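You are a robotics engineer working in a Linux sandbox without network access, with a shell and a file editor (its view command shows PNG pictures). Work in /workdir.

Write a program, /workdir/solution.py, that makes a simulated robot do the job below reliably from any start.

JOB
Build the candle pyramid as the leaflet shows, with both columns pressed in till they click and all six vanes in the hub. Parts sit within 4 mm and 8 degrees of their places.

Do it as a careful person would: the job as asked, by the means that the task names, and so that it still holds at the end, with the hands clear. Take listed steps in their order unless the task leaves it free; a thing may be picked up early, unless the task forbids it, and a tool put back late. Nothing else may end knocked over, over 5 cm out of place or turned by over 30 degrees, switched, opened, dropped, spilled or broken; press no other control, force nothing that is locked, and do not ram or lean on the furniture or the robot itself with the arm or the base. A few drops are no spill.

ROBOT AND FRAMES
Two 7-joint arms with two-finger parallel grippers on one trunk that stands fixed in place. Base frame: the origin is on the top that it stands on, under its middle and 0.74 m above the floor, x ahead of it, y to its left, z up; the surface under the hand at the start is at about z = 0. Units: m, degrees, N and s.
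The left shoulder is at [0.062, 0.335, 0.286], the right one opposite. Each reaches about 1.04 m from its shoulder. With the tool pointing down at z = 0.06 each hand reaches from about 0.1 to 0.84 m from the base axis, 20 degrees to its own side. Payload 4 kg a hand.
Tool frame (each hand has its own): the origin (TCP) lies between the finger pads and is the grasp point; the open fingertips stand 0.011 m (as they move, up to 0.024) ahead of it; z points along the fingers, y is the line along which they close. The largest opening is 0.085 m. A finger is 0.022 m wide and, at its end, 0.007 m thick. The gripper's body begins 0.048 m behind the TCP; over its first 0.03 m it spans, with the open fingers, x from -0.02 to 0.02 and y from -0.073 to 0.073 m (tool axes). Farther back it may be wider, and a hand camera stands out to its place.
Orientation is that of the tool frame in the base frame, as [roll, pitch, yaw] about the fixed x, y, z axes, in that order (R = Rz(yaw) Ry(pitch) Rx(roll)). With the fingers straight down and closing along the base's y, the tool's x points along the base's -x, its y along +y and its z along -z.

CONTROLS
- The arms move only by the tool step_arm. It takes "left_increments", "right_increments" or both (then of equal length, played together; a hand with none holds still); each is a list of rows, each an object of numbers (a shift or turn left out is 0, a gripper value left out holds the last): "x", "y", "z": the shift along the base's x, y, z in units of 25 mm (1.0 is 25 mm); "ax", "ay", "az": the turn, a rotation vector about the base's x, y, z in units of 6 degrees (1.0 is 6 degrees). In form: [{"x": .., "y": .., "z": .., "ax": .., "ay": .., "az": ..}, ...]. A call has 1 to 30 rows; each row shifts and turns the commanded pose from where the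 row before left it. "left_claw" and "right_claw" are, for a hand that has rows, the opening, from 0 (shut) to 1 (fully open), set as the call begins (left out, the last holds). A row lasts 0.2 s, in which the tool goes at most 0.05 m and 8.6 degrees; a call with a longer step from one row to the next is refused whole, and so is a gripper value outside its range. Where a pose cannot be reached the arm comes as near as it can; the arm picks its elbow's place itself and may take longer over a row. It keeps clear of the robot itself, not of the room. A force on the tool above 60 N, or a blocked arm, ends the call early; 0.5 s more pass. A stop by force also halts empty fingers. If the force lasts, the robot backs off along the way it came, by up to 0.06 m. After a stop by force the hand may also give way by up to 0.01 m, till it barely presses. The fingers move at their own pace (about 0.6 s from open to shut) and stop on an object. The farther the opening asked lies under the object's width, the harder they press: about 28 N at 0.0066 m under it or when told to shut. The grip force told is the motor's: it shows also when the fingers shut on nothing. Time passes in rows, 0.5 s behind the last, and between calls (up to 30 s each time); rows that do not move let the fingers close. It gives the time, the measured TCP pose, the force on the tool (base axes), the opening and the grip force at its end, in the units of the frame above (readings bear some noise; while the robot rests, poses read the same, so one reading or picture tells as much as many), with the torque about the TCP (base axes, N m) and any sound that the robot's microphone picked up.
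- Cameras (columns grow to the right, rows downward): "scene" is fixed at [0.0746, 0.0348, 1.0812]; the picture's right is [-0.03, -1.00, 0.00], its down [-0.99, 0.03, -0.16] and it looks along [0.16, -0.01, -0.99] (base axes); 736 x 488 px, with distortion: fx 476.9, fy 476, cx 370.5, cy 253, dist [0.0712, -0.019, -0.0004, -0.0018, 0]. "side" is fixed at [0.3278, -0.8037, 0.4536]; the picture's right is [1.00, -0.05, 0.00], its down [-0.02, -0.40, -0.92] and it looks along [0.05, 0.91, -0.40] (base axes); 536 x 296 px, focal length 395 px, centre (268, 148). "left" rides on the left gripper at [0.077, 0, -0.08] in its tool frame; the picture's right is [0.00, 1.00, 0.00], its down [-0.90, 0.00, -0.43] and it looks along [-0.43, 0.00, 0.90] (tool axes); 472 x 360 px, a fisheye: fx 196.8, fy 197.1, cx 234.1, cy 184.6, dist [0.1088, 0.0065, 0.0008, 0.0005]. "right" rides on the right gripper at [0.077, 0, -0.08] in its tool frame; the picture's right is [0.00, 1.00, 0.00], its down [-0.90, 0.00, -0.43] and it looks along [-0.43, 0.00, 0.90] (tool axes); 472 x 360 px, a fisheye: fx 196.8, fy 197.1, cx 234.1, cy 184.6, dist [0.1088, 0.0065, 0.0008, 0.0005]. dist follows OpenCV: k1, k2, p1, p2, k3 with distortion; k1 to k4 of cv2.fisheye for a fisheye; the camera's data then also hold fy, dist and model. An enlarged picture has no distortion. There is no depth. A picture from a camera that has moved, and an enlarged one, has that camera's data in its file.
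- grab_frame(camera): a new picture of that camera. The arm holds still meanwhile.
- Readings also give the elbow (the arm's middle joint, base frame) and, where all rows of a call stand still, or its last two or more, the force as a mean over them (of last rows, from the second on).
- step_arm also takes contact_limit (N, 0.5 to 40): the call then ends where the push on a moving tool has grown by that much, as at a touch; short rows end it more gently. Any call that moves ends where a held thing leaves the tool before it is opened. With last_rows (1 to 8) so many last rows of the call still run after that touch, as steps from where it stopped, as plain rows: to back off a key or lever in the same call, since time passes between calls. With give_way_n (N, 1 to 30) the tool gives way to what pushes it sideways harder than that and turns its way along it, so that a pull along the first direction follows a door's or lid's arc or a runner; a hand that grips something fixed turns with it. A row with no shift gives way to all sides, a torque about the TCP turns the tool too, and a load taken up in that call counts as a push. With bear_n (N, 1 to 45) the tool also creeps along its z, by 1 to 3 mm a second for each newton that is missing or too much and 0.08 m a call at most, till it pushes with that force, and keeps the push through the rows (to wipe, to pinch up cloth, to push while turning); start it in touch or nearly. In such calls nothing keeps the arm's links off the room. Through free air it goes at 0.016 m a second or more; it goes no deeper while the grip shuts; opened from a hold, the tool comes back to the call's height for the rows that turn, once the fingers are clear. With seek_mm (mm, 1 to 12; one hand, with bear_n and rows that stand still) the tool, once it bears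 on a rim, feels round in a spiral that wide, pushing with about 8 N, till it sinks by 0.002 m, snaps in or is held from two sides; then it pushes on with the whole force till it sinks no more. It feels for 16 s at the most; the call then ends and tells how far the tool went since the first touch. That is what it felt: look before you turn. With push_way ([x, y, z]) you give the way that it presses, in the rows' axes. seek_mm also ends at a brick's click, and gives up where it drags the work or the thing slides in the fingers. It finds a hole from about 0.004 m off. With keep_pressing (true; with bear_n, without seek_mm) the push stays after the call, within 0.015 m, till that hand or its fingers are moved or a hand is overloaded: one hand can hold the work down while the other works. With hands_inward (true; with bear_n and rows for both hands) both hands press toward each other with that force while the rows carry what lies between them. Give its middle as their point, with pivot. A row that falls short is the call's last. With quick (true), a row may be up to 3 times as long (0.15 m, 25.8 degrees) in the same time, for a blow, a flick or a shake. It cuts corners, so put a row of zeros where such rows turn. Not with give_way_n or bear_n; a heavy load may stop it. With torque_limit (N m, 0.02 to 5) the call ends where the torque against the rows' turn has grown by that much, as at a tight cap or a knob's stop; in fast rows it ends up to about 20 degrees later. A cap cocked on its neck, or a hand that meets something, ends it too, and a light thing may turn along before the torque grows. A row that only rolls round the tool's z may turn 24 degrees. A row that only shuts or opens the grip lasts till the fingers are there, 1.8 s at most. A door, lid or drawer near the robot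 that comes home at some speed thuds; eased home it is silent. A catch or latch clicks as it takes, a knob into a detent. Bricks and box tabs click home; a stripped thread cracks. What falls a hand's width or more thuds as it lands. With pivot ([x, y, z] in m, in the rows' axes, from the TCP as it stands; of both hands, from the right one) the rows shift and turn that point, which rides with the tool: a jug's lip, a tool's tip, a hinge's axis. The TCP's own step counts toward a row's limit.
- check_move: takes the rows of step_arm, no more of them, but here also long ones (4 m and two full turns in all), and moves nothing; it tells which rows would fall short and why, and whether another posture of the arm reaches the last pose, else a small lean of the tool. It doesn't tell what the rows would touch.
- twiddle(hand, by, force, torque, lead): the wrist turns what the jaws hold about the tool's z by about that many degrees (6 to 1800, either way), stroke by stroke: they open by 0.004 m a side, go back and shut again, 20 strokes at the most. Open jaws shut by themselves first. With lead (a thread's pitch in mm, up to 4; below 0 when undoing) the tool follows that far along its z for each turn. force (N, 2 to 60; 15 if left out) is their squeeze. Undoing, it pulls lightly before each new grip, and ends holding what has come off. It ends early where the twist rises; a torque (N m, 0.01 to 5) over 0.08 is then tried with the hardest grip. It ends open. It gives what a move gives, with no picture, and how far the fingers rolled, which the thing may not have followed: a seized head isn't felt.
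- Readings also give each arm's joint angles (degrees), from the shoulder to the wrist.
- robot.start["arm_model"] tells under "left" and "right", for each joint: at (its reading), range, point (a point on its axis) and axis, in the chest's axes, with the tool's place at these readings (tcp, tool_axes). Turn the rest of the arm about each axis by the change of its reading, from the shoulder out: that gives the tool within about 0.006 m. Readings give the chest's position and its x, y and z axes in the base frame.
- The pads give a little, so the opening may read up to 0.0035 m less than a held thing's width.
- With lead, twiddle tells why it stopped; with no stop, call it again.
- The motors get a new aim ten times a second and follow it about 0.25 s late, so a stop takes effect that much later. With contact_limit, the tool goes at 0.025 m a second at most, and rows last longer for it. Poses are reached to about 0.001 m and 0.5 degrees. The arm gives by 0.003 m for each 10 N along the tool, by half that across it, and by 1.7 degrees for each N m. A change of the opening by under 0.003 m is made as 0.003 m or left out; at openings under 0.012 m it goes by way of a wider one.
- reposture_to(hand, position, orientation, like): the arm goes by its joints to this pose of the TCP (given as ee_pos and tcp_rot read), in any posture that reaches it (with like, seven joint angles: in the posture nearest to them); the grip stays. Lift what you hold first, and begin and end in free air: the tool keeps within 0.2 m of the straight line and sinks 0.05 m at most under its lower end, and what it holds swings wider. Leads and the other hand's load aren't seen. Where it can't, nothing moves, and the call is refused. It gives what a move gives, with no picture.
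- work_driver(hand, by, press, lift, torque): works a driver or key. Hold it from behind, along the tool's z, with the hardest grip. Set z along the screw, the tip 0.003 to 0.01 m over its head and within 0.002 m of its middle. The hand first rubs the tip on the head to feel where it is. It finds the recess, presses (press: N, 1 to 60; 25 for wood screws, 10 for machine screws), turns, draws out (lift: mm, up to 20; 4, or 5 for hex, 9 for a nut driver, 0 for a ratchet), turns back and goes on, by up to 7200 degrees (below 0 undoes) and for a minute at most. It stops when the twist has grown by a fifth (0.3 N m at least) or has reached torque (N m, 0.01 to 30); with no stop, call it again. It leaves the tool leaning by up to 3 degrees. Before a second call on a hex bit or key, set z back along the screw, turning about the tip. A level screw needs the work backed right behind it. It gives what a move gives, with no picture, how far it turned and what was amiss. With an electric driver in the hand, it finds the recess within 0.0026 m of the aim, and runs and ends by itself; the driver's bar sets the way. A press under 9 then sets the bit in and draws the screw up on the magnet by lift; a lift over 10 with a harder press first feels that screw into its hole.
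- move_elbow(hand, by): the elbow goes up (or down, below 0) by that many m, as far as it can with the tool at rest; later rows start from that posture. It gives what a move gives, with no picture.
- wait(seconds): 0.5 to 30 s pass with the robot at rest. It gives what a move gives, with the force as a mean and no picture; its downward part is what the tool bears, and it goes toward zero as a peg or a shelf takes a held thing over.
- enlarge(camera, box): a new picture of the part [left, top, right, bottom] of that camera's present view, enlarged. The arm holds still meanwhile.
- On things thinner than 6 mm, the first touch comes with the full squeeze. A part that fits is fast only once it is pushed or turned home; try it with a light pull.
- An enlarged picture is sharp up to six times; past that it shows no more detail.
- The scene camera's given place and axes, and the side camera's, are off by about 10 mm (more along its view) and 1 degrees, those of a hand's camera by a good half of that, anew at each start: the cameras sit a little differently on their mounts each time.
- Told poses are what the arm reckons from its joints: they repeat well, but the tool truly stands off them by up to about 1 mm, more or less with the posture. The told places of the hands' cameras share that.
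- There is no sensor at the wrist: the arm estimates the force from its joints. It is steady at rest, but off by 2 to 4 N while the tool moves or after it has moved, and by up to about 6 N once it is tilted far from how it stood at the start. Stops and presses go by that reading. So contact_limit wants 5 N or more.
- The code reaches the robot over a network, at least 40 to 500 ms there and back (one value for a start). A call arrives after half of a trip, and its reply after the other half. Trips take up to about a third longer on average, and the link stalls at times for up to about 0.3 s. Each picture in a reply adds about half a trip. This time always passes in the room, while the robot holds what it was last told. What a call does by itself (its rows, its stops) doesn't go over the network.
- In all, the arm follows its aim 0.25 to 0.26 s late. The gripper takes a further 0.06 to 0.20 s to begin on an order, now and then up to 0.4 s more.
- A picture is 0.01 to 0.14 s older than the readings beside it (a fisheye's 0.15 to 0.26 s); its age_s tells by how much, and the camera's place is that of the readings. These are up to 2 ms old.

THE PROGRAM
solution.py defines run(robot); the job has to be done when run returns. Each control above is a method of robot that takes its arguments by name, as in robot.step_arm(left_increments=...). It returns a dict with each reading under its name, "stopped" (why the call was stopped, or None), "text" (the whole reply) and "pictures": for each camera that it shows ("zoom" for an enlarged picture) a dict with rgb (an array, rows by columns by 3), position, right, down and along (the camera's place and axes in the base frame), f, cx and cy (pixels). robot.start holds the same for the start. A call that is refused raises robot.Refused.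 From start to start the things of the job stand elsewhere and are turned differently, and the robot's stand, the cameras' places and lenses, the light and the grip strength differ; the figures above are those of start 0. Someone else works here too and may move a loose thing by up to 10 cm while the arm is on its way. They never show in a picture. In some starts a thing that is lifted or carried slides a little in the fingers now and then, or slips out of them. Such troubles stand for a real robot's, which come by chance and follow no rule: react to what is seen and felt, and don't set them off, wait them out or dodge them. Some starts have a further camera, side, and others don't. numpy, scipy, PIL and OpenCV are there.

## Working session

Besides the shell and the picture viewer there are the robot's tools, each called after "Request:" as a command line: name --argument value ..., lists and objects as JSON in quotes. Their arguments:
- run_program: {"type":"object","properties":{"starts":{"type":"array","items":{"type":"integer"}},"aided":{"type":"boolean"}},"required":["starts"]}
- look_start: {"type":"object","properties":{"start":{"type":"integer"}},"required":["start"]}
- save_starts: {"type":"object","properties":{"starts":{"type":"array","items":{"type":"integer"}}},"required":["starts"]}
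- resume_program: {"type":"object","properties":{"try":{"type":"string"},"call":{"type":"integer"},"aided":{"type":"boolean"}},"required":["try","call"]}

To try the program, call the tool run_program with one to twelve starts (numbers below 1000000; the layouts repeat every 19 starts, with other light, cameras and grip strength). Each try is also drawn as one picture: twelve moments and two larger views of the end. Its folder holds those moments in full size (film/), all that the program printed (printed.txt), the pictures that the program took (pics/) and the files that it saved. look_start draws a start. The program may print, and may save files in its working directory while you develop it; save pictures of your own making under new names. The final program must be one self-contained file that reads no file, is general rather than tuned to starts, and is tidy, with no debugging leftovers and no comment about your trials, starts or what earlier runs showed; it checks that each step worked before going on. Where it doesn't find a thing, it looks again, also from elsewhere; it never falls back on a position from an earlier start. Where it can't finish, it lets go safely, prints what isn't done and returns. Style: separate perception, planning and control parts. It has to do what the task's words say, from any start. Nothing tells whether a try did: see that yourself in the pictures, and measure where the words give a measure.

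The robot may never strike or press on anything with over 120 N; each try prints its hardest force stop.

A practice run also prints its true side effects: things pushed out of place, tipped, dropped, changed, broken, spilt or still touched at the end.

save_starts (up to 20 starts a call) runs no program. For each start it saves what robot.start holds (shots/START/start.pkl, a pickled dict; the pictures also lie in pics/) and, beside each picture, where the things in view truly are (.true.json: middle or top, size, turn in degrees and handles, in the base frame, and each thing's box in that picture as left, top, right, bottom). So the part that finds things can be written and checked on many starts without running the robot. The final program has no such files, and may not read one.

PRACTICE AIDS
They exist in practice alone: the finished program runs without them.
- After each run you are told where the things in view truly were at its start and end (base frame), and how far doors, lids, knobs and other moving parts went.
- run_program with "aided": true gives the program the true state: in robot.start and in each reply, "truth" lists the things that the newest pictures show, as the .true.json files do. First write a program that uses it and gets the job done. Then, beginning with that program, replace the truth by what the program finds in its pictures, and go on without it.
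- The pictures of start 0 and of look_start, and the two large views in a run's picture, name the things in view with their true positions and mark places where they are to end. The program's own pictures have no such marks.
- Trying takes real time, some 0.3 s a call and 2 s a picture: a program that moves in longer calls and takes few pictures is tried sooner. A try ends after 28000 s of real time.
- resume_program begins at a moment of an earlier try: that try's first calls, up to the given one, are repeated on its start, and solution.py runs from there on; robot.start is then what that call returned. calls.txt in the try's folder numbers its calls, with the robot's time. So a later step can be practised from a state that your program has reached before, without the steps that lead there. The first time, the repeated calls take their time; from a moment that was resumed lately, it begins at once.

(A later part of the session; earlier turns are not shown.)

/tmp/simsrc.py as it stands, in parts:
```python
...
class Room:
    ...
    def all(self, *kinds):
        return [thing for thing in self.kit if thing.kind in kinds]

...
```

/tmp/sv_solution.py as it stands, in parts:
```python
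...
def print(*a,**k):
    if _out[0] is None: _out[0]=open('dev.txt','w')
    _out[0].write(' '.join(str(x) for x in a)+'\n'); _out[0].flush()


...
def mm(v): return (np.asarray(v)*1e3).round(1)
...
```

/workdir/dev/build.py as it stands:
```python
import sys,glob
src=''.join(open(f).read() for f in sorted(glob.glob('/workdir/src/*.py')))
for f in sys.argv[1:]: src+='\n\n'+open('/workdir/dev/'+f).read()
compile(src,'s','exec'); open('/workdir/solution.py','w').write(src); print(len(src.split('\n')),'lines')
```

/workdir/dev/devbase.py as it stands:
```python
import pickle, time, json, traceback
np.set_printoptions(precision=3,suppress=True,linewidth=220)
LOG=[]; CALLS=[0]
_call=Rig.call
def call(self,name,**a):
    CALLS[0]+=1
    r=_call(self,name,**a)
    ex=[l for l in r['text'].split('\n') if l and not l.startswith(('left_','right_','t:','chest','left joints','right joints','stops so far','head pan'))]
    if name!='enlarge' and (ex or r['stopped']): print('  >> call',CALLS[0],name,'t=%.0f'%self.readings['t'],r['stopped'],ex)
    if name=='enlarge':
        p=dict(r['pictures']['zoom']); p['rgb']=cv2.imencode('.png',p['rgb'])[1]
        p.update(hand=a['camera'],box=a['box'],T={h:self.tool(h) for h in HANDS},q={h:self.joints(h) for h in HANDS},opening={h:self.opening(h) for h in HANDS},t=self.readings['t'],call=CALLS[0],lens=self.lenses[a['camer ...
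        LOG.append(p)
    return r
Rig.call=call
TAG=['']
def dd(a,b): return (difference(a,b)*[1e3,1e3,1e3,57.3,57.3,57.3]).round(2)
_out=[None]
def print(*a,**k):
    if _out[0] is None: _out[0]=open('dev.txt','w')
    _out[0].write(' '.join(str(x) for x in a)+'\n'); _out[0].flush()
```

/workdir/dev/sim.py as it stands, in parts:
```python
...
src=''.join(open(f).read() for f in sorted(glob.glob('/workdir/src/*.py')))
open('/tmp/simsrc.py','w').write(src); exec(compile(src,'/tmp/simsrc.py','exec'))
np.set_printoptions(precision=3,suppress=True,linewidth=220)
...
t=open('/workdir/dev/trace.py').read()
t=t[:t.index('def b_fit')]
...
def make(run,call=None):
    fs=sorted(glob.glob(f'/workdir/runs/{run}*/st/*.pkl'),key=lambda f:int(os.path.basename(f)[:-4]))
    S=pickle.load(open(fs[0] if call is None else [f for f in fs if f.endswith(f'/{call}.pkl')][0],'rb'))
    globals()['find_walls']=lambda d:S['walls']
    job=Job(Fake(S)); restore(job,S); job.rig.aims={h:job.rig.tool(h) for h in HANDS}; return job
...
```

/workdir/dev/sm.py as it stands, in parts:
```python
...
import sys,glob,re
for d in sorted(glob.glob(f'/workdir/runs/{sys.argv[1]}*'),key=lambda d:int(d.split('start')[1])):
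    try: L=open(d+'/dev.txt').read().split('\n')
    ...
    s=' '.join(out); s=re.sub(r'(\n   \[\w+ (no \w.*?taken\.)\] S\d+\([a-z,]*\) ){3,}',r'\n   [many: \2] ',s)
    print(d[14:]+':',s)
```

Request:
run_program --starts '[27,28,29,30,31,32,33,34,35,36,37]' --aided true

```text
start 27: the program ran to its end; ended at 100 s after 48 calls; force stops 0; side effects: none; picture: runs/018_start27/film.png
truly, at the start (base frame, m): round pyramid base middle [0.282, 0.055, 0.015], turned -90.0 degrees; red column knob middle [0.165, -0.205, 0.009], turned 104.0 degrees; red column knob middle [0.136, -0.339, 0.009], turned 53.0 degrees; white turntable middle [0.098, -0.123, 0.095], turned -75.0 degrees; small toadstool middle [0.419, 0.05, 0.028], turned 107.0 degrees; small fir tree middle [0.358, -0.303, 0.027], turned -62.0 degrees; small fir tree middle [0.186, -0.155, 0.027], turned 0.0 degrees; red candle middle [0.336, -0.193, 0.034], turned -87.0 degrees; red candle middle [0.338, -0.248, 0.034], turned -87.0 degrees; red candle middle [0.396, -0.19, 0.034], turned -87.0 degrees; red candle middle [0.398, -0.245, 0.034], turned -87.0 degrees; cross bar middle [0.43, 0.048, 0.005], turned -88.0 degrees; red vane hub middle [0.11, -0.02, 0.011], turned -72.0 degrees; wooden vane middle [0.254, 0.436, 0.006], turned 70.0 degrees; wooden vane middle [0.039, 0.115, 0.007], turned -134.0 degrees; wooden vane middle [0.494, 0.401, 0.006], turned -91.0 degrees
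truly, at the end (base frame, m): round pyramid base middle [0.282, 0.055, 0.015], turned -90.0 degrees; red column knob middle [0.165, -0.205, 0.009], turned 104.0 degrees; red column knob middle [0.136, -0.339, 0.009], turned 53.0 degrees; white turntable middle [0.098, -0.123, 0.095], turned -75.0 degrees; small toadstool middle [0.419, 0.05, 0.028], turned 107.0 degrees; small fir tree middle [0.358, -0.303, 0.027], turned -62.0 degrees; small fir tree middle [0.186, -0.155, 0.027], turned 0.0 degrees; red candle middle [0.336, -0.193, 0.034], turned -87.0 degrees; red candle middle [0.338, -0.248, 0.034], turned -87.0 degrees; red candle middle [0.396, -0.19, 0.034], turned -87.0 degrees; red candle middle [0.398, -0.245, 0.034], turned -87.0 degrees; cross bar middle [0.43, 0.048, 0.005], turned -88.0 degrees; red vane hub middle [0.11, -0.02, 0.011], turned -72.0 degrees; wooden vane middle [0.254, 0.436, 0.006], turned 70.0 degrees; wooden vane middle [0.039, 0.115, 0.007], turned -134.0 degrees; wooden vane middle [0.494, 0.401, 0.006], turned -91.0 degrees

start 28: the program ran to its end; ended at 73 s after 42 calls; force stops 0; side effects: none; picture: runs/018_start28/film.png
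truly, at the start (base frame, m): round pyramid base middle [0.332, 0.005, 0.015], turned -90.0 degrees; red column knob middle [0.168, -0.066, 0.009], turned -85.0 degrees; red column knob middle [0.254, -0.346, 0.009], turned 118.0 degrees; white turntable middle [0.571, -0.205, 0.095], turned -71.0 degrees; small toadstool middle [0.464, -0.346, 0.018], turned -117.0 degrees; small fir tree middle [0.18, -0.019, 0.027], turned 98.0 degrees; small fir tree middle [0.211, -0.253, 0.027], turned 155.0 degrees; red candle middle [0.392, -0.255, 0.034], turned -90.0 degrees; red candle middle [0.392, -0.31, 0.034], turned -90.0 degrees; red candle middle [0.452, -0.255, 0.034], turned -90.0 degrees; red candle middle [0.452, -0.31, 0.034], turned -90.0 degrees; cross bar middle [0.474, -0.023, 0.005], turned 88.0 degrees; red vane hub middle [0.216, -0.163, 0.011], turned 22.0 degrees; wooden vane middle [0.145, 0.252, 0.007], turned 154.0 degrees; wooden vane middle [0.322, 0.164, 0.006], turned -55.0 degrees; wooden vane middle [0.342, 0.303, 0.021], turned 90.0 degrees
truly, at the end (base frame, m): round pyramid base middle [0.332, 0.005, 0.015], turned -90.0 degrees; red column knob middle [0.168, -0.066, 0.009], turned -85.0 degrees; red column knob middle [0.254, -0.346, 0.009], turned 118.0 degrees; white turntable middle [0.571, -0.205, 0.095], turned -71.0 degrees; small toadstool middle [0.464, -0.346, 0.018], turned -117.0 degrees; small fir tree middle [0.18, -0.019, 0.027], turned 98.0 degrees; small fir tree middle [0.211, -0.253, 0.027], turned 155.0 degrees; red candle middle [0.392, -0.255, 0.034], turned -90.0 degrees; red candle middle [0.392, -0.31, 0.034], turned -90.0 degrees; red candle middle [0.452, -0.255, 0.034], turned -90.0 degrees; red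 candle middle [0.452, -0.31, 0.034], turned -90.0 degrees; cross bar middle [0.474, -0.023, 0.005], turned 88.0 degrees; red vane hub middle [0.216, -0.163, 0.011], turned 22.0 degrees; wooden vane middle [0.145, 0.252, 0.007], turned 154.0 degrees; wooden vane middle [0.322, 0.164, 0.006], turned -55.0 degrees; wooden vane middle [0.342, 0.303, 0.021], turned 90.0 degrees

start 29: the program ran to its end; ended at 81 s after 44 calls; force stops 0; side effects: none; picture: runs/018_start29/film.png
truly, at the start (base frame, m): round pyramid base middle [0.337, 0.031, 0.015], turned -93.0 degrees; red column knob middle [0.26, -0.369, 0.009], turned -127.0 degrees; red column knob middle [0.081, -0.214, 0.009], turned -161.0 degrees; white turntable middle [0.591, -0.203, 0.095], turned -131.0 degrees; small toadstool middle [0.306, -0.357, 0.018], turned 5.0 degrees; small fir tree middle [0.156, -0.272, 0.027], turned -56.0 degrees; small fir tree middle [0.225, -0.193, 0.027], turned -177.0 degrees; red candle middle [0.369, -0.246, 0.034], turned -87.0 degrees; red candle middle [0.372, -0.301, 0.034], turned -87.0 degrees; red candle middle [0.429, -0.243, 0.034], turned -87.0 degrees; red candle middle [0.432, -0.298, 0.034], turned -87.0 degrees; cross bar middle [0.481, 0.036, 0.005], turned 80.0 degrees; red vane hub middle [0.106, -0.043, 0.011], turned 81.0 degrees; wooden vane middle [0.183, -0.079, 0.006], turned -98.0 degrees; wooden vane middle [0.475, 0.341, 0.006], turned -168.0 degrees; wooden vane middle [0.37, 0.329, 0.011], turned -100.0 degrees
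truly, at the end (base frame, m): round pyramid base middle [0.337, 0.031, 0.015], turned -93.0 degrees; red column knob middle [0.26, -0.369, 0.009], turned -127.0 degrees; red column knob middle [0.081, -0.214, 0.009], turned -161.0 degrees; white turntable middle [0.591, -0.203, 0.095], turned -131.0 degrees; small toadstool middle [0.306, -0.357, 0.018], turned 5.0 degrees; small fir tree middle [0.156, -0.272, 0.027], turned -56.0 degrees; small fir tree middle [0.225, -0.193, 0.027], turned -177.0 degrees; red candle middle [0.369, -0.246, 0.034], turned -87.0 degrees; red candle middle [0.372, -0.301, 0.034], turned -87.0 degrees; red candle middle [0.429, -0.243, 0.034], turned -87.0 degrees; red candle middle [0.432, -0.298, 0.034], turned -87.0 degrees; cross bar middle [0.481, 0.036, 0.005], turned 80.0 degrees; red vane hub middle [0.106, -0.043, 0.011], turned 81.0 degrees; wooden vane middle [0.183, -0.079, 0.006], turned -98.0 degrees; wooden vane middle [0.475, 0.341, 0.006], turned -168.0 degrees; wooden vane middle [0.37, 0.329, 0.011], turned -100.0 degrees

start 30: the program ran to its end; ended at 98 s after 48 calls; force stops 0; side effects: none; picture: runs/018_start30/film.png
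truly, at the start (base frame, m): round pyramid base middle [0.244, 0.044, 0.015], turned 91.0 degrees; red column knob middle [0.468, -0.257, 0.009], turned -12.0 degrees; red column knob middle [0.076, -0.07, 0.009], turned 69.0 degrees; white turntable middle [0.56, -0.218, 0.095], turned 151.0 degrees; small toadstool middle [0.41, 0.068, 0.009], turned -158.0 degrees; small fir tree middle [0.458, 0.107, 0.027], turned 154.0 degrees; small fir tree middle [0.148, -0.12, 0.027], turned 3.0 degrees; red candle middle [0.342, -0.205, 0.034], turned -90.0 degrees; red candle middle [0.342, -0.26, 0.034], turned -90.0 degrees; red candle middle [0.402, -0.205, 0.034], turned -90.0 degrees; red candle middle [0.402, -0.26, 0.034], turned -90.0 degrees; cross bar middle [0.385, 0.068, 0.005], turned -92.0 degrees; red vane hub middle [0.044, -0.181, 0.011], turned -38.0 degrees; wooden vane middle [0.352, 0.208, 0.007], turned -28.0 degrees; wooden vane middle [0.046, 0.214, 0.007], turned -70.0 degrees; wooden vane middle [0.304, 0.357, 0.021], turned 86.0 degrees
truly, at the end (base frame, m): round pyramid base middle [0.244, 0.044, 0.015], turned 91.0 degrees; red column knob middle [0.468, -0.257, 0.009], turned -12.0 degrees; red column knob middle [0.076, -0.07, 0.009], turned 69.0 degrees; white turntable middle [0.56, -0.218, 0.095], turned 151.0 degrees; small toadstool middle [0.41, 0.068, 0.009], turned -158.0 degrees; small fir tree middle [0.458, 0.107, 0.027], turned 154.0 degrees; small fir tree middle [0.148, -0.12, 0.027], turned 3.0 degrees; red candle middle [0.342, -0.205, 0.034], turned -90.0 degrees; red candle middle [0.342, -0.26, 0.034], turned -90.0 degrees; red candle middle [0.402, -0.205, 0.034], turned -90.0 degrees; red candle middle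 [0.402, -0.26, 0.034], turned -90.0 degrees; cross bar middle [0.385, 0.068, 0.005], turned -92.0 degrees; red vane hub middle [0.044, -0.181, 0.011], turned -38.0 degrees; wooden vane middle [0.352, 0.208, 0.007], turned -28.0 degrees; wooden vane middle [0.046, 0.214, 0.007], turned -70.0 degrees; wooden vane middle [0.304, 0.357, 0.021], turned 86.0 degrees

start 31: the program ran to its end; ended at 98 s after 46 calls; force stops 0; side effects: none; picture: runs/018_start31/film.png
truly, at the start (base frame, m): round pyramid base middle [0.332, 0.105, 0.015], turned -90.0 degrees; red column knob middle [0.206, 0.174, 0.009], turned -83.0 degrees; red column knob middle [0.341, -0.269, 0.009], turned 127.0 degrees; white turntable middle [0.16, -0.2, 0.095], turned 178.0 degrees; small toadstool middle [0.482, 0.108, 0.018], turned 34.0 degrees; small fir tree middle [0.175, 0.087, 0.027], turned 171.0 degrees; small fir tree middle [0.52, -0.167, 0.027], turned -4.0 degrees; red candle middle [0.364, -0.141, 0.034], turned -90.0 degrees; red candle middle [0.364, -0.196, 0.034], turned -90.0 degrees; red candle middle [0.424, -0.141, 0.034], turned -90.0 degrees; red candle middle [0.424, -0.196, 0.034], turned -90.0 degrees; cross bar middle [0.486, 0.215, 0.005], turned 102.0 degrees; red vane hub middle [0.115, -0.091, 0.011], turned -33.0 degrees; wooden vane middle [0.137, 0.482, 0.007], turned 97.0 degrees; wooden vane middle [0.16, 0.243, 0.006], turned -43.0 degrees; wooden vane middle [0.322, 0.454, 0.007], turned 165.0 degrees
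truly, at the end (base frame, m): round pyramid base middle [0.332, 0.105, 0.015], turned -90.0 degrees; red column knob middle [0.206, 0.174, 0.009], turned -83.0 degrees; red column knob middle [0.341, -0.269, 0.009], turned 127.0 degrees; white turntable middle [0.16, -0.2, 0.095], turned 178.0 degrees; small toadstool middle [0.482, 0.108, 0.018], turned 34.0 degrees; small fir tree middle [0.175, 0.087, 0.027], turned 171.0 degrees; small fir tree middle [0.52, -0.167, 0.027], turned -4.0 degrees; red candle middle [0.364, -0.141, 0.034], turned -90.0 degrees; red candle middle [0.364, -0.196, 0.034], turned -90.0 degrees; red candle middle [0.424, -0.141, 0.034], turned -90.0 degrees; red candle middle [0.424, -0.196, 0.034], turned -90.0 degrees; cross bar middle [0.486, 0.215, 0.005], turned 102.0 degrees; red vane hub middle [0.115, -0.091, 0.011], turned -33.0 degrees; wooden vane middle [0.137, 0.482, 0.007], turned 97.0 degrees; wooden vane middle [0.16, 0.243, 0.006], turned -43.0 degrees; wooden vane middle [0.322, 0.454, 0.007], turned 165.0 degrees

start 32: the program ran to its end; ended at 73 s after 43 calls; force stops 0; side effects: none; picture: runs/018_start32/film.png
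truly, at the start (base frame, m): round pyramid base middle [0.342, 0.007, 0.015], turned -87.0 degrees; red column knob middle [0.157, -0.24, 0.009], turned -37.0 degrees; red column knob middle [0.286, -0.375, 0.009], turned 116.0 degrees; white turntable middle [0.546, -0.223, 0.095], turned 6.0 degrees; small toadstool middle [0.515, -0.067, 0.018], turned 81.0 degrees; small fir tree middle [0.341, -0.376, 0.027], turned 118.0 degrees; small fir tree middle [0.422, -0.066, 0.008], turned 174.0 degrees; red candle middle [0.384, -0.245, 0.034], turned -90.0 degrees; red candle middle [0.383, -0.3, 0.034], turned -90.0 degrees; red candle middle [0.444, -0.245, 0.034], turned -90.0 degrees; red candle middle [0.443, -0.3, 0.034], turned -90.0 degrees; cross bar middle [0.466, 0.027, 0.005], turned 89.0 degrees; red vane hub middle [0.195, 0.034, 0.011], turned 12.0 degrees; wooden vane middle [0.21, 0.362, 0.007], turned 79.0 degrees; wooden vane middle [0.094, 0.145, 0.007], turned -143.0 degrees; wooden vane middle [0.342, 0.303, 0.021], turned 90.0 degrees
truly, at the end (base frame, m): round pyramid base middle [0.342, 0.007, 0.015], turned -87.0 degrees; red column knob middle [0.157, -0.24, 0.009], turned -37.0 degrees; red column knob middle [0.286, -0.375, 0.009], turned 116.0 degrees; white turntable middle [0.546, -0.223, 0.095], turned 6.0 degrees; small toadstool middle [0.515, -0.067, 0.018], turned 81.0 degrees; small fir tree middle [0.341, -0.376, 0.027], turned 118.0 degrees; small fir tree middle [0.422, -0.066, 0.008], turned 174.0 degrees; red candle middle [0.384, -0.245, 0.034], turned -90.0 degrees; red candle middle [0.383, -0.3, 0.034], turned -90.0 degrees; red candle middle [0.444, -0.245, 0.034], turned -90.0 degrees; red candle middle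 [0.443, -0.3, 0.034], turned -90.0 degrees; cross bar middle [0.466, 0.027, 0.005], turned 89.0 degrees; red vane hub middle [0.195, 0.034, 0.011], turned 12.0 degrees; wooden vane middle [0.21, 0.362, 0.007], turned 79.0 degrees; wooden vane middle [0.094, 0.145, 0.007], turned -143.0 degrees; wooden vane middle [0.342, 0.303, 0.021], turned 90.0 degrees

start 33: the program ran to its end; ended at 71 s after 45 calls; force stops 0; side effects: none; picture: runs/018_start33/film.png
truly, at the start (base frame, m): round pyramid base middle [0.332, -0.095, 0.015], turned -90.0 degrees; red column knob middle [0.178, -0.377, 0.009], turned 104.0 degrees; red column knob middle [0.471, -0.168, 0.009], turned -41.0 degrees; white turntable middle [0.469, -0.249, 0.099], turned -85.0 degrees; small toadstool middle [0.21, -0.424, 0.018], turned -103.0 degrees; small fir tree middle [0.391, -0.466, 0.027], turned 164.0 degrees; small fir tree middle [0.27, -0.264, 0.027], turned 7.0 degrees; red candle middle [0.416, -0.352, 0.034], turned -85.0 degrees; red candle middle [0.42, -0.407, 0.034], turned -85.0 degrees; red candle middle [0.475, -0.347, 0.034], turned -85.0 degrees; red candle middle [0.48, -0.402, 0.034], turned -85.0 degrees; cross bar middle [0.462, -0.041, 0.005], turned 92.0 degrees; red vane hub middle [0.078, -0.141, 0.011], turned 38.0 degrees; wooden vane middle [0.272, 0.202, 0.021], turned 90.0 degrees; wooden vane middle [0.186, 0.143, 0.006], turned -98.0 degrees; wooden vane middle [0.342, 0.202, 0.021], turned 90.0 degrees
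truly, at the end (base frame, m): round pyramid base middle [0.332, -0.095, 0.015], turned -90.0 degrees; red column knob middle [0.178, -0.377, 0.009], turned 104.0 degrees; red column knob middle [0.471, -0.168, 0.009], turned -41.0 degrees; white turntable middle [0.469, -0.249, 0.099], turned -85.0 degrees; small toadstool middle [0.21, -0.424, 0.018], turned -103.0 degrees; small fir tree middle [0.391, -0.466, 0.027], turned 164.0 degrees; small fir tree middle [0.27, -0.264, 0.027], turned 7.0 degrees; red candle middle [0.416, -0.352, 0.034], turned -85.0 degrees; red candle middle [0.42, -0.407, 0.034], turned -85.0 degrees; red candle middle [0.475, -0.347, 0.034], turned -85.0 degrees; red candle middle [0.48, -0.402, 0.034], turned -85.0 degrees; cross bar middle [0.462, -0.041, 0.005], turned 92.0 degrees; red vane hub middle [0.078, -0.141, 0.011], turned 38.0 degrees; wooden vane middle [0.272, 0.202, 0.021], turned 90.0 degrees; wooden vane middle [0.186, 0.143, 0.006], turned -98.0 degrees; wooden vane middle [0.342, 0.202, 0.021], turned 90.0 degrees

start 34: the program ran to its end; ended at 87 s after 47 calls; force stops 0; side effects: none; picture: runs/018_start34/film.png
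truly, at the start (base frame, m): round pyramid base middle [0.332, 0.105, 0.015], turned -90.0 degrees; red column knob middle [0.125, -0.217, 0.009], turned 93.0 degrees; red column knob middle [0.11, -0.029, 0.009], turned 105.0 degrees; white turntable middle [0.581, -0.089, 0.095], turned -32.0 degrees; small toadstool middle [0.447, 0.153, 0.009], turned -48.0 degrees; small fir tree middle [0.203, 0.122, 0.027], turned 122.0 degrees; small fir tree middle [0.162, 0.011, 0.027], turned -60.0 degrees; red candle middle [0.384, -0.152, 0.034], turned -85.0 degrees; red candle middle [0.388, -0.207, 0.034], turned -85.0 degrees; red candle middle [0.443, -0.147, 0.034], turned -85.0 degrees; red candle middle [0.448, -0.202, 0.034], turned -85.0 degrees; cross bar middle [0.479, 0.108, 0.005], turned -87.0 degrees; red vane hub middle [0.181, -0.123, 0.011], turned -159.0 degrees; wooden vane middle [0.288, 0.448, 0.007], turned 136.0 degrees; wooden vane middle [0.506, 0.295, 0.007], turned -81.0 degrees; wooden vane middle [0.196, 0.222, 0.006], turned -114.0 degrees
truly, at the end (base frame, m): round pyramid base middle [0.332, 0.105, 0.015], turned -90.0 degrees; red column knob middle [0.125, -0.217, 0.009], turned 93.0 degrees; red column knob middle [0.11, -0.029, 0.009], turned 105.0 degrees; white turntable middle [0.581, -0.089, 0.095], turned -32.0 degrees; small toadstool middle [0.447, 0.153, 0.009], turned -48.0 degrees; small fir tree middle [0.203, 0.122, 0.027], turned 122.0 degrees; small fir tree middle [0.162, 0.011, 0.027], turned -60.0 degrees; red candle middle [0.384, -0.152, 0.034], turned -85.0 degrees; red candle middle [0.388, -0.207, 0.034], turned -85.0 degrees; red candle middle [0.443, -0.147, 0.034], turned -85.0 degrees; red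 candle middle [0.448, -0.202, 0.034], turned -85.0 degrees; cross bar middle [0.479, 0.108, 0.005], turned -87.0 degrees; red vane hub middle [0.181, -0.123, 0.011], turned -159.0 degrees; wooden vane middle [0.288, 0.448, 0.007], turned 136.0 degrees; wooden vane middle [0.506, 0.295, 0.007], turned -81.0 degrees; wooden vane middle [0.196, 0.222, 0.006], turned -114.0 degrees

start 35: the program ran to its end; ended at 87 s after 45 calls; force stops 0; side effects: none; picture: runs/018_start35/film.png
truly, at the start (base frame, m): round pyramid base middle [0.282, -0.045, 0.015], turned -90.0 degrees; red column knob middle [0.111, -0.253, 0.009], turned -173.0 degrees; red column knob middle [0.149, -0.3, 0.009], turned 88.0 degrees; white turntable middle [0.403, -0.204, 0.099], turned -89.0 degrees; small toadstool middle [0.268, -0.403, 0.018], turned -112.0 degrees; small fir tree middle [0.486, -0.027, 0.018], turned 173.0 degrees; small fir tree middle [0.194, -0.25, 0.027], turned -145.0 degrees; red candle middle [0.342, -0.303, 0.034], turned -89.0 degrees; red candle middle [0.343, -0.358, 0.034], turned -89.0 degrees; red candle middle [0.402, -0.302, 0.034], turned -89.0 degrees; red candle middle [0.403, -0.357, 0.034], turned -89.0 degrees; cross bar middle [0.453, -0.045, 0.005], turned -83.0 degrees; red vane hub middle [0.066, -0.082, 0.011], turned -168.0 degrees; wooden vane middle [0.065, 0.197, 0.007], turned -157.0 degrees; wooden vane middle [0.107, 0.047, 0.007], turned -94.0 degrees; wooden vane middle [0.199, 0.104, 0.007], turned -31.0 degrees
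truly, at the end (base frame, m): round pyramid base middle [0.282, -0.045, 0.015], turned -90.0 degrees; red column knob middle [0.111, -0.253, 0.009], turned -173.0 degrees; red column knob middle [0.149, -0.3, 0.009], turned 88.0 degrees; white turntable middle [0.403, -0.204, 0.099], turned -89.0 degrees; small toadstool middle [0.268, -0.403, 0.018], turned -112.0 degrees; small fir tree middle [0.486, -0.027, 0.018], turned 173.0 degrees; small fir tree middle [0.194, -0.25, 0.027], turned -145.0 degrees; red candle middle [0.342, -0.303, 0.034], turned -89.0 degrees; red candle middle [0.343, -0.358, 0.034], turned -89.0 degrees; red candle middle [0.402, -0.302, 0.034], turned -89.0 degrees; red candle middle [0.403, -0.357, 0.034], turned -89.0 degrees; cross bar middle [0.453, -0.045, 0.005], turned -83.0 degrees; red vane hub middle [0.066, -0.082, 0.011], turned -168.0 degrees; wooden vane middle [0.065, 0.197, 0.007], turned -157.0 degrees; wooden vane middle [0.107, 0.047, 0.007], turned -94.0 degrees; wooden vane middle [0.199, 0.104, 0.007], turned -31.0 degrees

start 36: the program ran to its end; ended at 87 s after 50 calls; force stops 0; side effects: none; picture: runs/018_start36/film.png
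truly, at the start (base frame, m): round pyramid base middle [0.334, 0.193, 0.015], turned -90.0 degrees; red column knob middle [0.402, -0.163, 0.009], turned 165.0 degrees; red column knob middle [0.218, 0.031, 0.009], turned 23.0 degrees; white turntable middle [0.548, -0.112, 0.095], turned 76.0 degrees; small toadstool middle [0.557, 0.004, 0.018], turned 105.0 degrees; small fir tree middle [0.149, -0.044, 0.027], turned 95.0 degrees; small fir tree middle [0.176, 0.141, 0.027], turned -128.0 degrees; red candle middle [0.392, -0.055, 0.034], turned -90.0 degrees; red candle middle [0.392, -0.11, 0.034], turned -90.0 degrees; red candle middle [0.452, -0.055, 0.034], turned -90.0 degrees; red candle middle [0.452, -0.11, 0.034], turned -90.0 degrees; cross bar middle [0.464, 0.19, 0.005], turned -92.0 degrees; red vane hub middle [0.157, -0.176, 0.011], turned 77.0 degrees; wooden vane middle [0.128, 0.473, 0.006], turned 145.0 degrees; wooden vane middle [0.171, 0.335, 0.006], turned -51.0 degrees; wooden vane middle [0.476, 0.475, 0.007], turned 80.0 degrees
truly, at the end (base frame, m): round pyramid base middle [0.334, 0.193, 0.015], turned -90.0 degrees; red column knob middle [0.402, -0.163, 0.009], turned 165.0 degrees; red column knob middle [0.218, 0.031, 0.009], turned 23.0 degrees; white turntable middle [0.548, -0.112, 0.095], turned 76.0 degrees; small toadstool middle [0.557, 0.004, 0.018], turned 105.0 degrees; small fir tree middle [0.149, -0.044, 0.027], turned 95.0 degrees; small fir tree middle [0.176, 0.141, 0.027], turned -128.0 degrees; red candle middle [0.392, -0.055, 0.034], turned -90.0 degrees; red candle middle [0.392, -0.11, 0.034], turned -90.0 degrees; red candle middle [0.452, -0.055, 0.034], turned -90.0 degrees; red candle middle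 [0.452, -0.11, 0.034], turned -90.0 degrees; cross bar middle [0.464, 0.19, 0.005], turned -92.0 degrees; red vane hub middle [0.157, -0.176, 0.011], turned 77.0 degrees; wooden vane middle [0.128, 0.473, 0.006], turned 145.0 degrees; wooden vane middle [0.171, 0.335, 0.006], turned -51.0 degrees; wooden vane middle [0.476, 0.475, 0.007], turned 80.0 degrees

start 37: the program ran to its end; ended at 86 s after 46 calls; force stops 0; side effects: none; picture: runs/018_start37/film.png
truly, at the start (base frame, m): round pyramid base middle [0.326, -0.002, 0.015], turned -97.0 degrees; red column knob middle [0.181, -0.322, 0.009], turned -169.0 degrees; red column knob middle [0.155, -0.192, 0.009], turned 99.0 degrees; white turntable middle [0.541, -0.202, 0.095], turned 117.0 degrees; small toadstool middle [0.386, -0.365, 0.018], turned 110.0 degrees; small fir tree middle [0.528, -0.085, 0.008], turned 142.0 degrees; small fir tree middle [0.502, -0.322, 0.027], turned -141.0 degrees; red candle middle [0.392, -0.255, 0.034], turned -90.0 degrees; red candle middle [0.392, -0.31, 0.034], turned -90.0 degrees; red candle middle [0.452, -0.255, 0.034], turned -90.0 degrees; red candle middle [0.452, -0.31, 0.034], turned -90.0 degrees; cross bar middle [0.495, 0.034, 0.005], turned -78.0 degrees; red vane hub middle [0.17, 0.049, 0.011], turned 74.0 degrees; wooden vane middle [0.339, 0.158, 0.006], turned 133.0 degrees; wooden vane middle [0.351, 0.37, 0.007], turned 81.0 degrees; wooden vane middle [0.083, 0.191, 0.007], turned -154.0 degrees
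truly, at the end (base frame, m): round pyramid base middle [0.326, -0.002, 0.015], turned -97.0 degrees; red column knob middle [0.181, -0.322, 0.009], turned -169.0 degrees; red column knob middle [0.155, -0.192, 0.009], turned 99.0 degrees; white turntable middle [0.541, -0.202, 0.095], turned 117.0 degrees; small toadstool middle [0.386, -0.365, 0.018], turned 110.0 degrees; small fir tree middle [0.528, -0.085, 0.008], turned 142.0 degrees; small fir tree middle [0.502, -0.322, 0.027], turned -141.0 degrees; red candle middle [0.392, -0.255, 0.034], turned -90.0 degrees; red candle middle [0.392, -0.31, 0.034], turned -90.0 degrees; red candle middle [0.452, -0.255, 0.034], turned -90.0 degrees; red candle middle [0.452, -0.31, 0.034], turned -90.0 degrees; cross bar middle [0.495, 0.034, 0.005], turned -78.0 degrees; red vane hub middle [0.17, 0.049, 0.011], turned 74.0 degrees; wooden vane middle [0.339, 0.158, 0.006], turned 133.0 degrees; wooden vane middle [0.351, 0.37, 0.007], turned 81.0 degrees; wooden vane middle [0.083, 0.191, 0.007], turned -154.0 degrees
```

```bash
cd /workdir && for d in runs/018_start*; do echo $(basename $d) $(ls $d/st) $(grep -h "SURVEY\|Setback\|Error" $d/dev.txt | cut -c1-200); done; cp solution.py /tmp/sv_solution.py; python3 dev/build.py devbase.py trace.py
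```

```text
018_start27 48.pkl SURVEY t100 c48 lost [] ba51 ho33 ra39 tu91 hu97 ba97 co83 co81 va90 va90 va89 va88 va87 va82 ca96 ca94 ca93 ca92 tr69 tr65 to76 kn86 kn84 cpu 32
018_start28 42.pkl SURVEY t72 c42 lost [] ba21 ho45 ra23 tu92 hu97 ba99 co84 co84 va94 va93 va91 va91 va91 va89 ca97 ca96 ca94 ca91 tr76 tr73 to94 kn91 kn85 cpu 32
018_start29 44.pkl SURVEY t80 c44 lost [] ba71 ho24 ra48 tu94 hu96 ba86 co81 co80 va92 va92 va91 va87 va86 va82 ca96 ca96 ca91 ca91 tr77 tr76 to89 kn98 kn89 cpu 29
018_start30 48.pkl SURVEY t97 c48 lost [] ba23 ho34 ra13 tu95 hu98 ba99 co87 co82 va95 va94 va92 va91 va86 va69 ca98 ca95 ca95 ca94 tr79 tr71 to82 kn97 kn89 cpu 34
018_start31 46.pkl SURVEY t97 c46 lost [] ba59 ho58 ra52 tu92 hu93 ba95 co85 co83 va95 va93 va92 va92 va91 va89 ca98 ca97 ca94 ca94 tr76 tr70 to92 kn96 kn91 cpu 28
018_start32 43.pkl SURVEY t73 c43 lost [] ba33 ho23 ra29 tu93 hu94 ba99 co86 co84 va94 va93 va92 va91 va89 va88 ca97 ca97 ca97 ca95 tr72 tr72 to91 kn93 kn86 cpu 30
018_start33 45.pkl SURVEY t70 c45 lost [] ba42 ho29 ra34 tu81 hu97 ba89 co88 co85 va91 va91 va90 va89 va88 va77 ca99 ca96 ca96 ca95 tr77 tr62 to89 kn89 kn84 cpu 32
018_start34 47.pkl SURVEY t86 c47 lost ['tree'] ba76 ho27 ra29 tu88 hu96 ba95 co83 co83 va93 va92 va91 va89 va88 va86 ca95 ca94 ca94 ca94 tr72 to81 kn89 kn82 cpu 31
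018_start35 45.pkl SURVEY t87 c45 lost [] ba59 ho33 ra26 tu85 hu86 ba92 co85 co83 va94 va86 va86 va86 va81 va79 ca97 ca96 ca95 ca93 tr80 tr70 to88 kn85 kn85 cpu 34
018_start36 50.pkl SURVEY t86 c50 lost [] ba23 ho26 ra23 tu92 hu95 ba98 co83 co83 va95 va93 va91 va90 va90 va88 ca97 ca95 ca95 ca94 tr72 tr66 to82 kn91 kn91 cpu 31
018_start37 46.pkl SURVEY t86 c46 lost [] ba88 ho30 ra48 tu92 hu96 ba97 co87 co86 va93 va92 va91 va91 va90 va87 ca99 ca96 ca96 ca96 tr80 tr72 to87 kn98 kn89 cpu 33
2837 lines
```

```bash
cd /workdir/dev && cat > simall.sh <<'E'
#!/bin/bash
# simall.sh RUN...: offline builds, two at a time
mkdir -p /tmp/so; cd /workdir/dev
printf '%s\n' "$@" | xargs -P2 -I{} sh -c 'mkdir -p /tmp/so/{}; python3 sim.py {} > /tmp/so/{}/dev.txt 2>&1'
E
chmod +x simall.sh; sed -i "s#open('/tmp/simsrc.py','w').write(src); exec(compile(src,'/tmp/simsrc.py','exec'))#open('/tmp/simsrc.py','w').write(src); exec(compile(src,'/tmp/simsrc.py','exec'))#" sim.py
sed -i "s#glob.glob(f'/workdir/runs/{sys.argv\[1\]}\*')#glob.glob(sys.argv[1]+'*' if '/' in sys.argv[1] else f'/workdir/runs/{sys.argv[1]}*')#; s#print(d\[14:\]+':',s)#print(d.split('/')[-1]+':',s)#" sm.py
python3 - <<'E'
from sim import *
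job=make('018_start34'); print([(mm(t.middle),t.score) for t in job.room.all('tree') if t.pose is not None])
E
(nohup ./simall.sh 017_start{19,20,21,22,23,24,25,26} 018_start{27,28,29,30,31,32,33,35,36,37} >/dev/null 2>&1 &) ; sed -n '/^PLAN t.* c44 /,/^PLAN t.* c308/p' ../runs/017_start22/dev.txt | cut -c1-190 | head -70
```

```text
[(array([203.8, 122. ,  26.5]), np.float64(0.7183385724405956))]
PLAN t77 c44 column [ 377.2 -177.    85.1] lean 0 right Seat cost 0/25 tilt 0 side 3 cpu 41
 confirm 0.79 [ 0.3 -0.  -0. ] 0.1 pic 28
 picked t121 c52 opening 6.0
 park left True t125 c53
 meas r sup 0.90 0.41 0.41 part [-0.  -0.1  2.6  0.   0.4  0.5] guide [ 0.1 -0.2 -0.1  0.  -0.  -0. ] off [-0.6 -1.  82.7] 0.7 pic 29
 watch True t140 c58 side 80 (own 45) elev 26 dist 0.22 cpu 1.3
 meas rl sup 0.74 0.40 0.40 part [-0.3 -0.1 -1.5 -0.  -0.2  0.4] guide [-0. -0.  0. -0.  0. -0.] off [-0.7 -0.1 20.7] 0.3 pic 30
 meas rl sup 0.78 0.38 0.38 part [-0.   0.1  0.5  0.   0.1  0.7] guide [ 0.1  0.  -0.  -0.   0.  -0. ] off [ 0.2  0.3 13. ] 0.2 pic 32
  press t150 c67 asked -5.7 got [-0.1  0.  -1.2] F [0.2 1.1 0. ]
 watch True t175 c73 side -180 (own 45) elev 25 dist 0.23 cpu 3.3
 meas rl sup 0.75 0.50 0.50 part [-0.  -0.2 -0.8 -0.  -0.2  0.4] guide [ 0.1  0.1  0.   0.   0.  -0. ] off [ 0.8 -0.1 21.3] 0.3 pic 34
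 meas rl sup 0.74 0.49 0.49 part [ 0.2 -0.   0.3  0.   0.   0.4] guide [-0.  0.  0.  0. -0. -0.] off [ 0.8  0.2 13.3] 0.3 pic 36
  press t186 c82 asked -5.3 got [-0.6  0.5 -1.3] F [2.  0.3 1. ]
 watch True t209 c88 side 100 (own 45) elev 26 dist 0.23 cpu 3.0
 meas rl sup 0.72 0.32 0.32 part [-0.3 -0.   0.  -0.   0.2  0.1] guide [0. 0. 0. 0. 0. 0.] off [-0.5  0.3 22.1] 0.2 pic 38
 watch True t214 c92 side 100 (own 45) elev 26 dist 0.23 cpu 1.3
 meas rl sup 0.74 0.30 0.30 part [ 0.1 -0.   0.1 -0.  -0.   0. ] guide [0. 0. 0. 0. 0. 0.] off [-0.5  0.3 22.2] 0.2 pic 40
 watch True t218 c96 side 100 (own 45) elev 26 dist 0.23 cpu 1.3
 meas rl sup 0.73 0.30 0.30 part [ 0.  0. -0.  0.  0. -0.] guide [0. 0. 0. 0. 0. 0.] off [-0.6  0.3 22.2] 0.2 pic 42
 meas rl sup 0.87 0.00 0.00 part [ 0.3 -0.1  1.  -0.   0.1  0.1] guide [0. 0. 0. 0. 0. 0.] off [ 0.6  0.1 70.3] 0.2 pic 44
 LOSE column loose [ 379.  -176.3   87.5]
Setback: the column and its seat weren't seen well.
 park left True t253 c114
INSPECT t256 c116 pics 46 .. 49 cpu 56
SURVEY t279 c126 lost [] ba24 ho24 ra42 tu89 hu97 ba88 co87 co78 va93 va93 va93 va91 va89 va89 ca98 ca98 ca96 ca94 tr67 tr67 to92 kn95 kn87 cpu 59

PLAN t279 c126 column [ 377.3 -177.    85. ] lean 0 right Seat cost 0/71 tilt 0 side 63 cpu 64
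 confirm 0.77 [ 0.2  0.2 -0. ] 0.5 pic 53
 picked t301 c134 opening 6.0
 meas r sup 0.93 0.38 0.38 part [ 0.6  0.1  2.6 -0.   0.2 -0.1] guide [ 0.4 -0.6 -0.2 -0.  -0.   0.5] off [-1.   0.7 83. ] 0.4 pic 54
 watch True t317 c139 side 40 (own 105) elev 26 dist 0.23 cpu 1.5
 meas rl sup 0.74 0.37 0.37 part [-0.2 -0.1 -1.6  0.  -0.2 -0.2] guide [0. 0. 0. 0. 0. 0.] off [-0.3  0.4 20.1] 0.3 pic 55
 watch True t325 c143 side 0 (own 105) elev 39 dist 0.28 cpu 1.5
 meas rl sup 0.69 0.40 0.40 part [-0.3  0.  -0.6  0.  -0.1 -0.2] guide [ 0.2 -0.  -0.   0.  -0.  -0. ] off [-0.4  0.5 21.3] 0.4 pic 57
 meas rl sup 0.72 0.41 0.41 part [ 0.2 -0.2  0.2 -0.1  0.  -0. ] guide [-0.  -0.1  0.  -0.  -0.  -0. ] off [-0.6 -0.4 12.8] 0.3 pic 59
  press t335 c152 asked -5.5 got [-0.4  0.1 -1.9] F [ 0.  -0.4  0.7]
 watch True t346 c155 side 80 (own 105) elev 26 dist 0.28 cpu 1.8
 meas rl sup 0.69 0.28 0.28 part [-0.6  0.2 -0.2  0.1  0.2  0. ] guide [0. 0. 0. 0. 0. 0.] off [ 0.5  0.  22.1] 0.2 pic 61
 watch True t348 c158 side 80 (own 105) elev 26 dist 0.28 cpu 1.1
 meas rl sup 0.70 0.27 0.27 part [ 0.1 -0.   0.1 -0.  -0.   0. ] guide [0. 0. 0. 0. 0. 0.] off [ 0.5 -0.  22.1] 0.2 pic 63
 meas rl sup 0.81 0.00 0.00 part [ 0.3 -0.2  1.5 -0.1  0.2 -0.2] guide [0. 0. 0. 0. 0. 0.] off [ 0.2 -0.3 71.2] 0.4 pic 65
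 LOSE column loose [ 377.1 -177.4   87.2]
Setback: the column and its seat weren't seen well.
 park left True t382 c174
INSPECT t385 c176 pics 67 .. 70 cpu 74
SURVEY t400 c182 lost [] ba24 ho24 ra42 tu89 hu97 ba88 co87 co83 va93 va93 va93 va91 va89 va89 ca98 ca98 ca96 ca94 tr67 tr67 to92 kn95 kn87 cpu 77

PLAN t400 c182 column [ 377.4 -123.    85. ] lean 0 right Seat cost 0/21 tilt 0 side 122 cpu 78
 confirm 0.80 [ 0.2  0.2 -0. ] 0.1 pic 74
 picked t416 c190 opening 6.0
 meas r sup 0.91 0.39 0.39 part [-0.1  0.4  2.4 -0.3 -0.2  0.8] guide [ 0.4  0.5 -0.4  0.   0.   0.1] off [-0.   0.2 83.2] 0.4 pic 75
 watch True t432 c195 side 60 (own 135) elev 26 dist 0.23 cpu 1.4
 meas rl sup 0.71 0.41 0.41 part [ 0.2 -0.3 -1.6  0.2  0.1  0.4] guide [ 0.  -0.1  0.1 -0.   0.   0. ] off [ 0.2 -0.9 20.6] 0.3 pic 76
 meas rl sup 0.74 0.45 0.45 part [-0.  -0.   0.2 -0.   0.  -0. ] guide [ 0. -0.  0. -0.  0.  0.] off [-0.9 -0.3 13.9] 0.3 pic 78
  press t442 c204 asked -5.2 got [ 0.2  0.5 -1.3] F [1.6 0.9 1.3]
 watch True t456 c209 side 100 (own 135) elev 26 dist 0.23 cpu 2.9
 meas rl sup 0.73 0.29 0.29 part [ 0.1 -0.2  0.4 -0.2 -0.1  0.4] guide [0. 0. 0. 0. 0. 0.] off [ 0.1 -1.2 22.1] 0.4 pic 80
 watch True t467 c213 side 80 (own 135) elev 14 dist 0.23 cpu 4.5
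 meas rl sup 0.69 0.41 0.41 part [ 0.1 -0.2 -0.4  0.   0.   0.3] guide [ 0.1 -0.  -0.  -0.   0.  -0. ] off [-0.4 -0.  21.6] 0.2 pic 82
 meas rl sup 0.73 0.39 0.39 part [ 0.1 -0.2  0.3 -0.1 -0.   0. ] guide [ 0.   0.1  0.1  0.  -0.   0. ] off [-0.4  0.5 13.4] 0.2 pic 84
  press t477 c222 asked -5.7 got [ 0.3 -0.1 -1.5] F [1.3 0.8 1.3]
 watch True t484 c225 side 80 (own 135) elev 14 dist 0.23 cpu 3.0
 meas rl sup 0.68 0.39 0.39 part [-0.3  0.9 -0.3  0.4  0.2  0.1] guide [-0.   0.   0.1  0.   0.   0. ] off [-0.4  0.5 21.6] 0.2 pic 86
 meas rl sup 0.73 0.41 0.41 part [-0.1  0.1  0.1 -0.   0.   0. ] guide [ 0.  -0.1  0.   0.   0.  -0. ] off [ 0.1  0.4 13. ] 0.2 pic 88
  press t495 c234 asked -5.4 got [ 0.   0.5 -1.6] F [0.8 1.  2.6]
 watch True t502 c237 side 80 (own 135) elev 14 dist 0.23 cpu 3.1
 meas rl sup 0.69 0.40 0.40 part [ 0.1 -0.2 -0.  -0.   0.   0.2] guide [-0.   0.  -0.1  0.   0.   0. ] off [ 0.7  0.3 21.9] 0.2 pic 90
 meas rl sup 0.74 0.39 0.39 part [ 0.1 -0.   0.2 -0.  -0.  -0.2] guide [-0.  0.  0.  0.  0.  0.] off [ 0.5  0.3 13.1] 0.2 pic 92
  press t513 c246 asked -5.7 got [ 0.2  1.3 -1.8] F [0.6 1.5 1.1]
 watch True t520 c249 side 80 (own 135) elev 14 dist 0.22 cpu 3.0
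```

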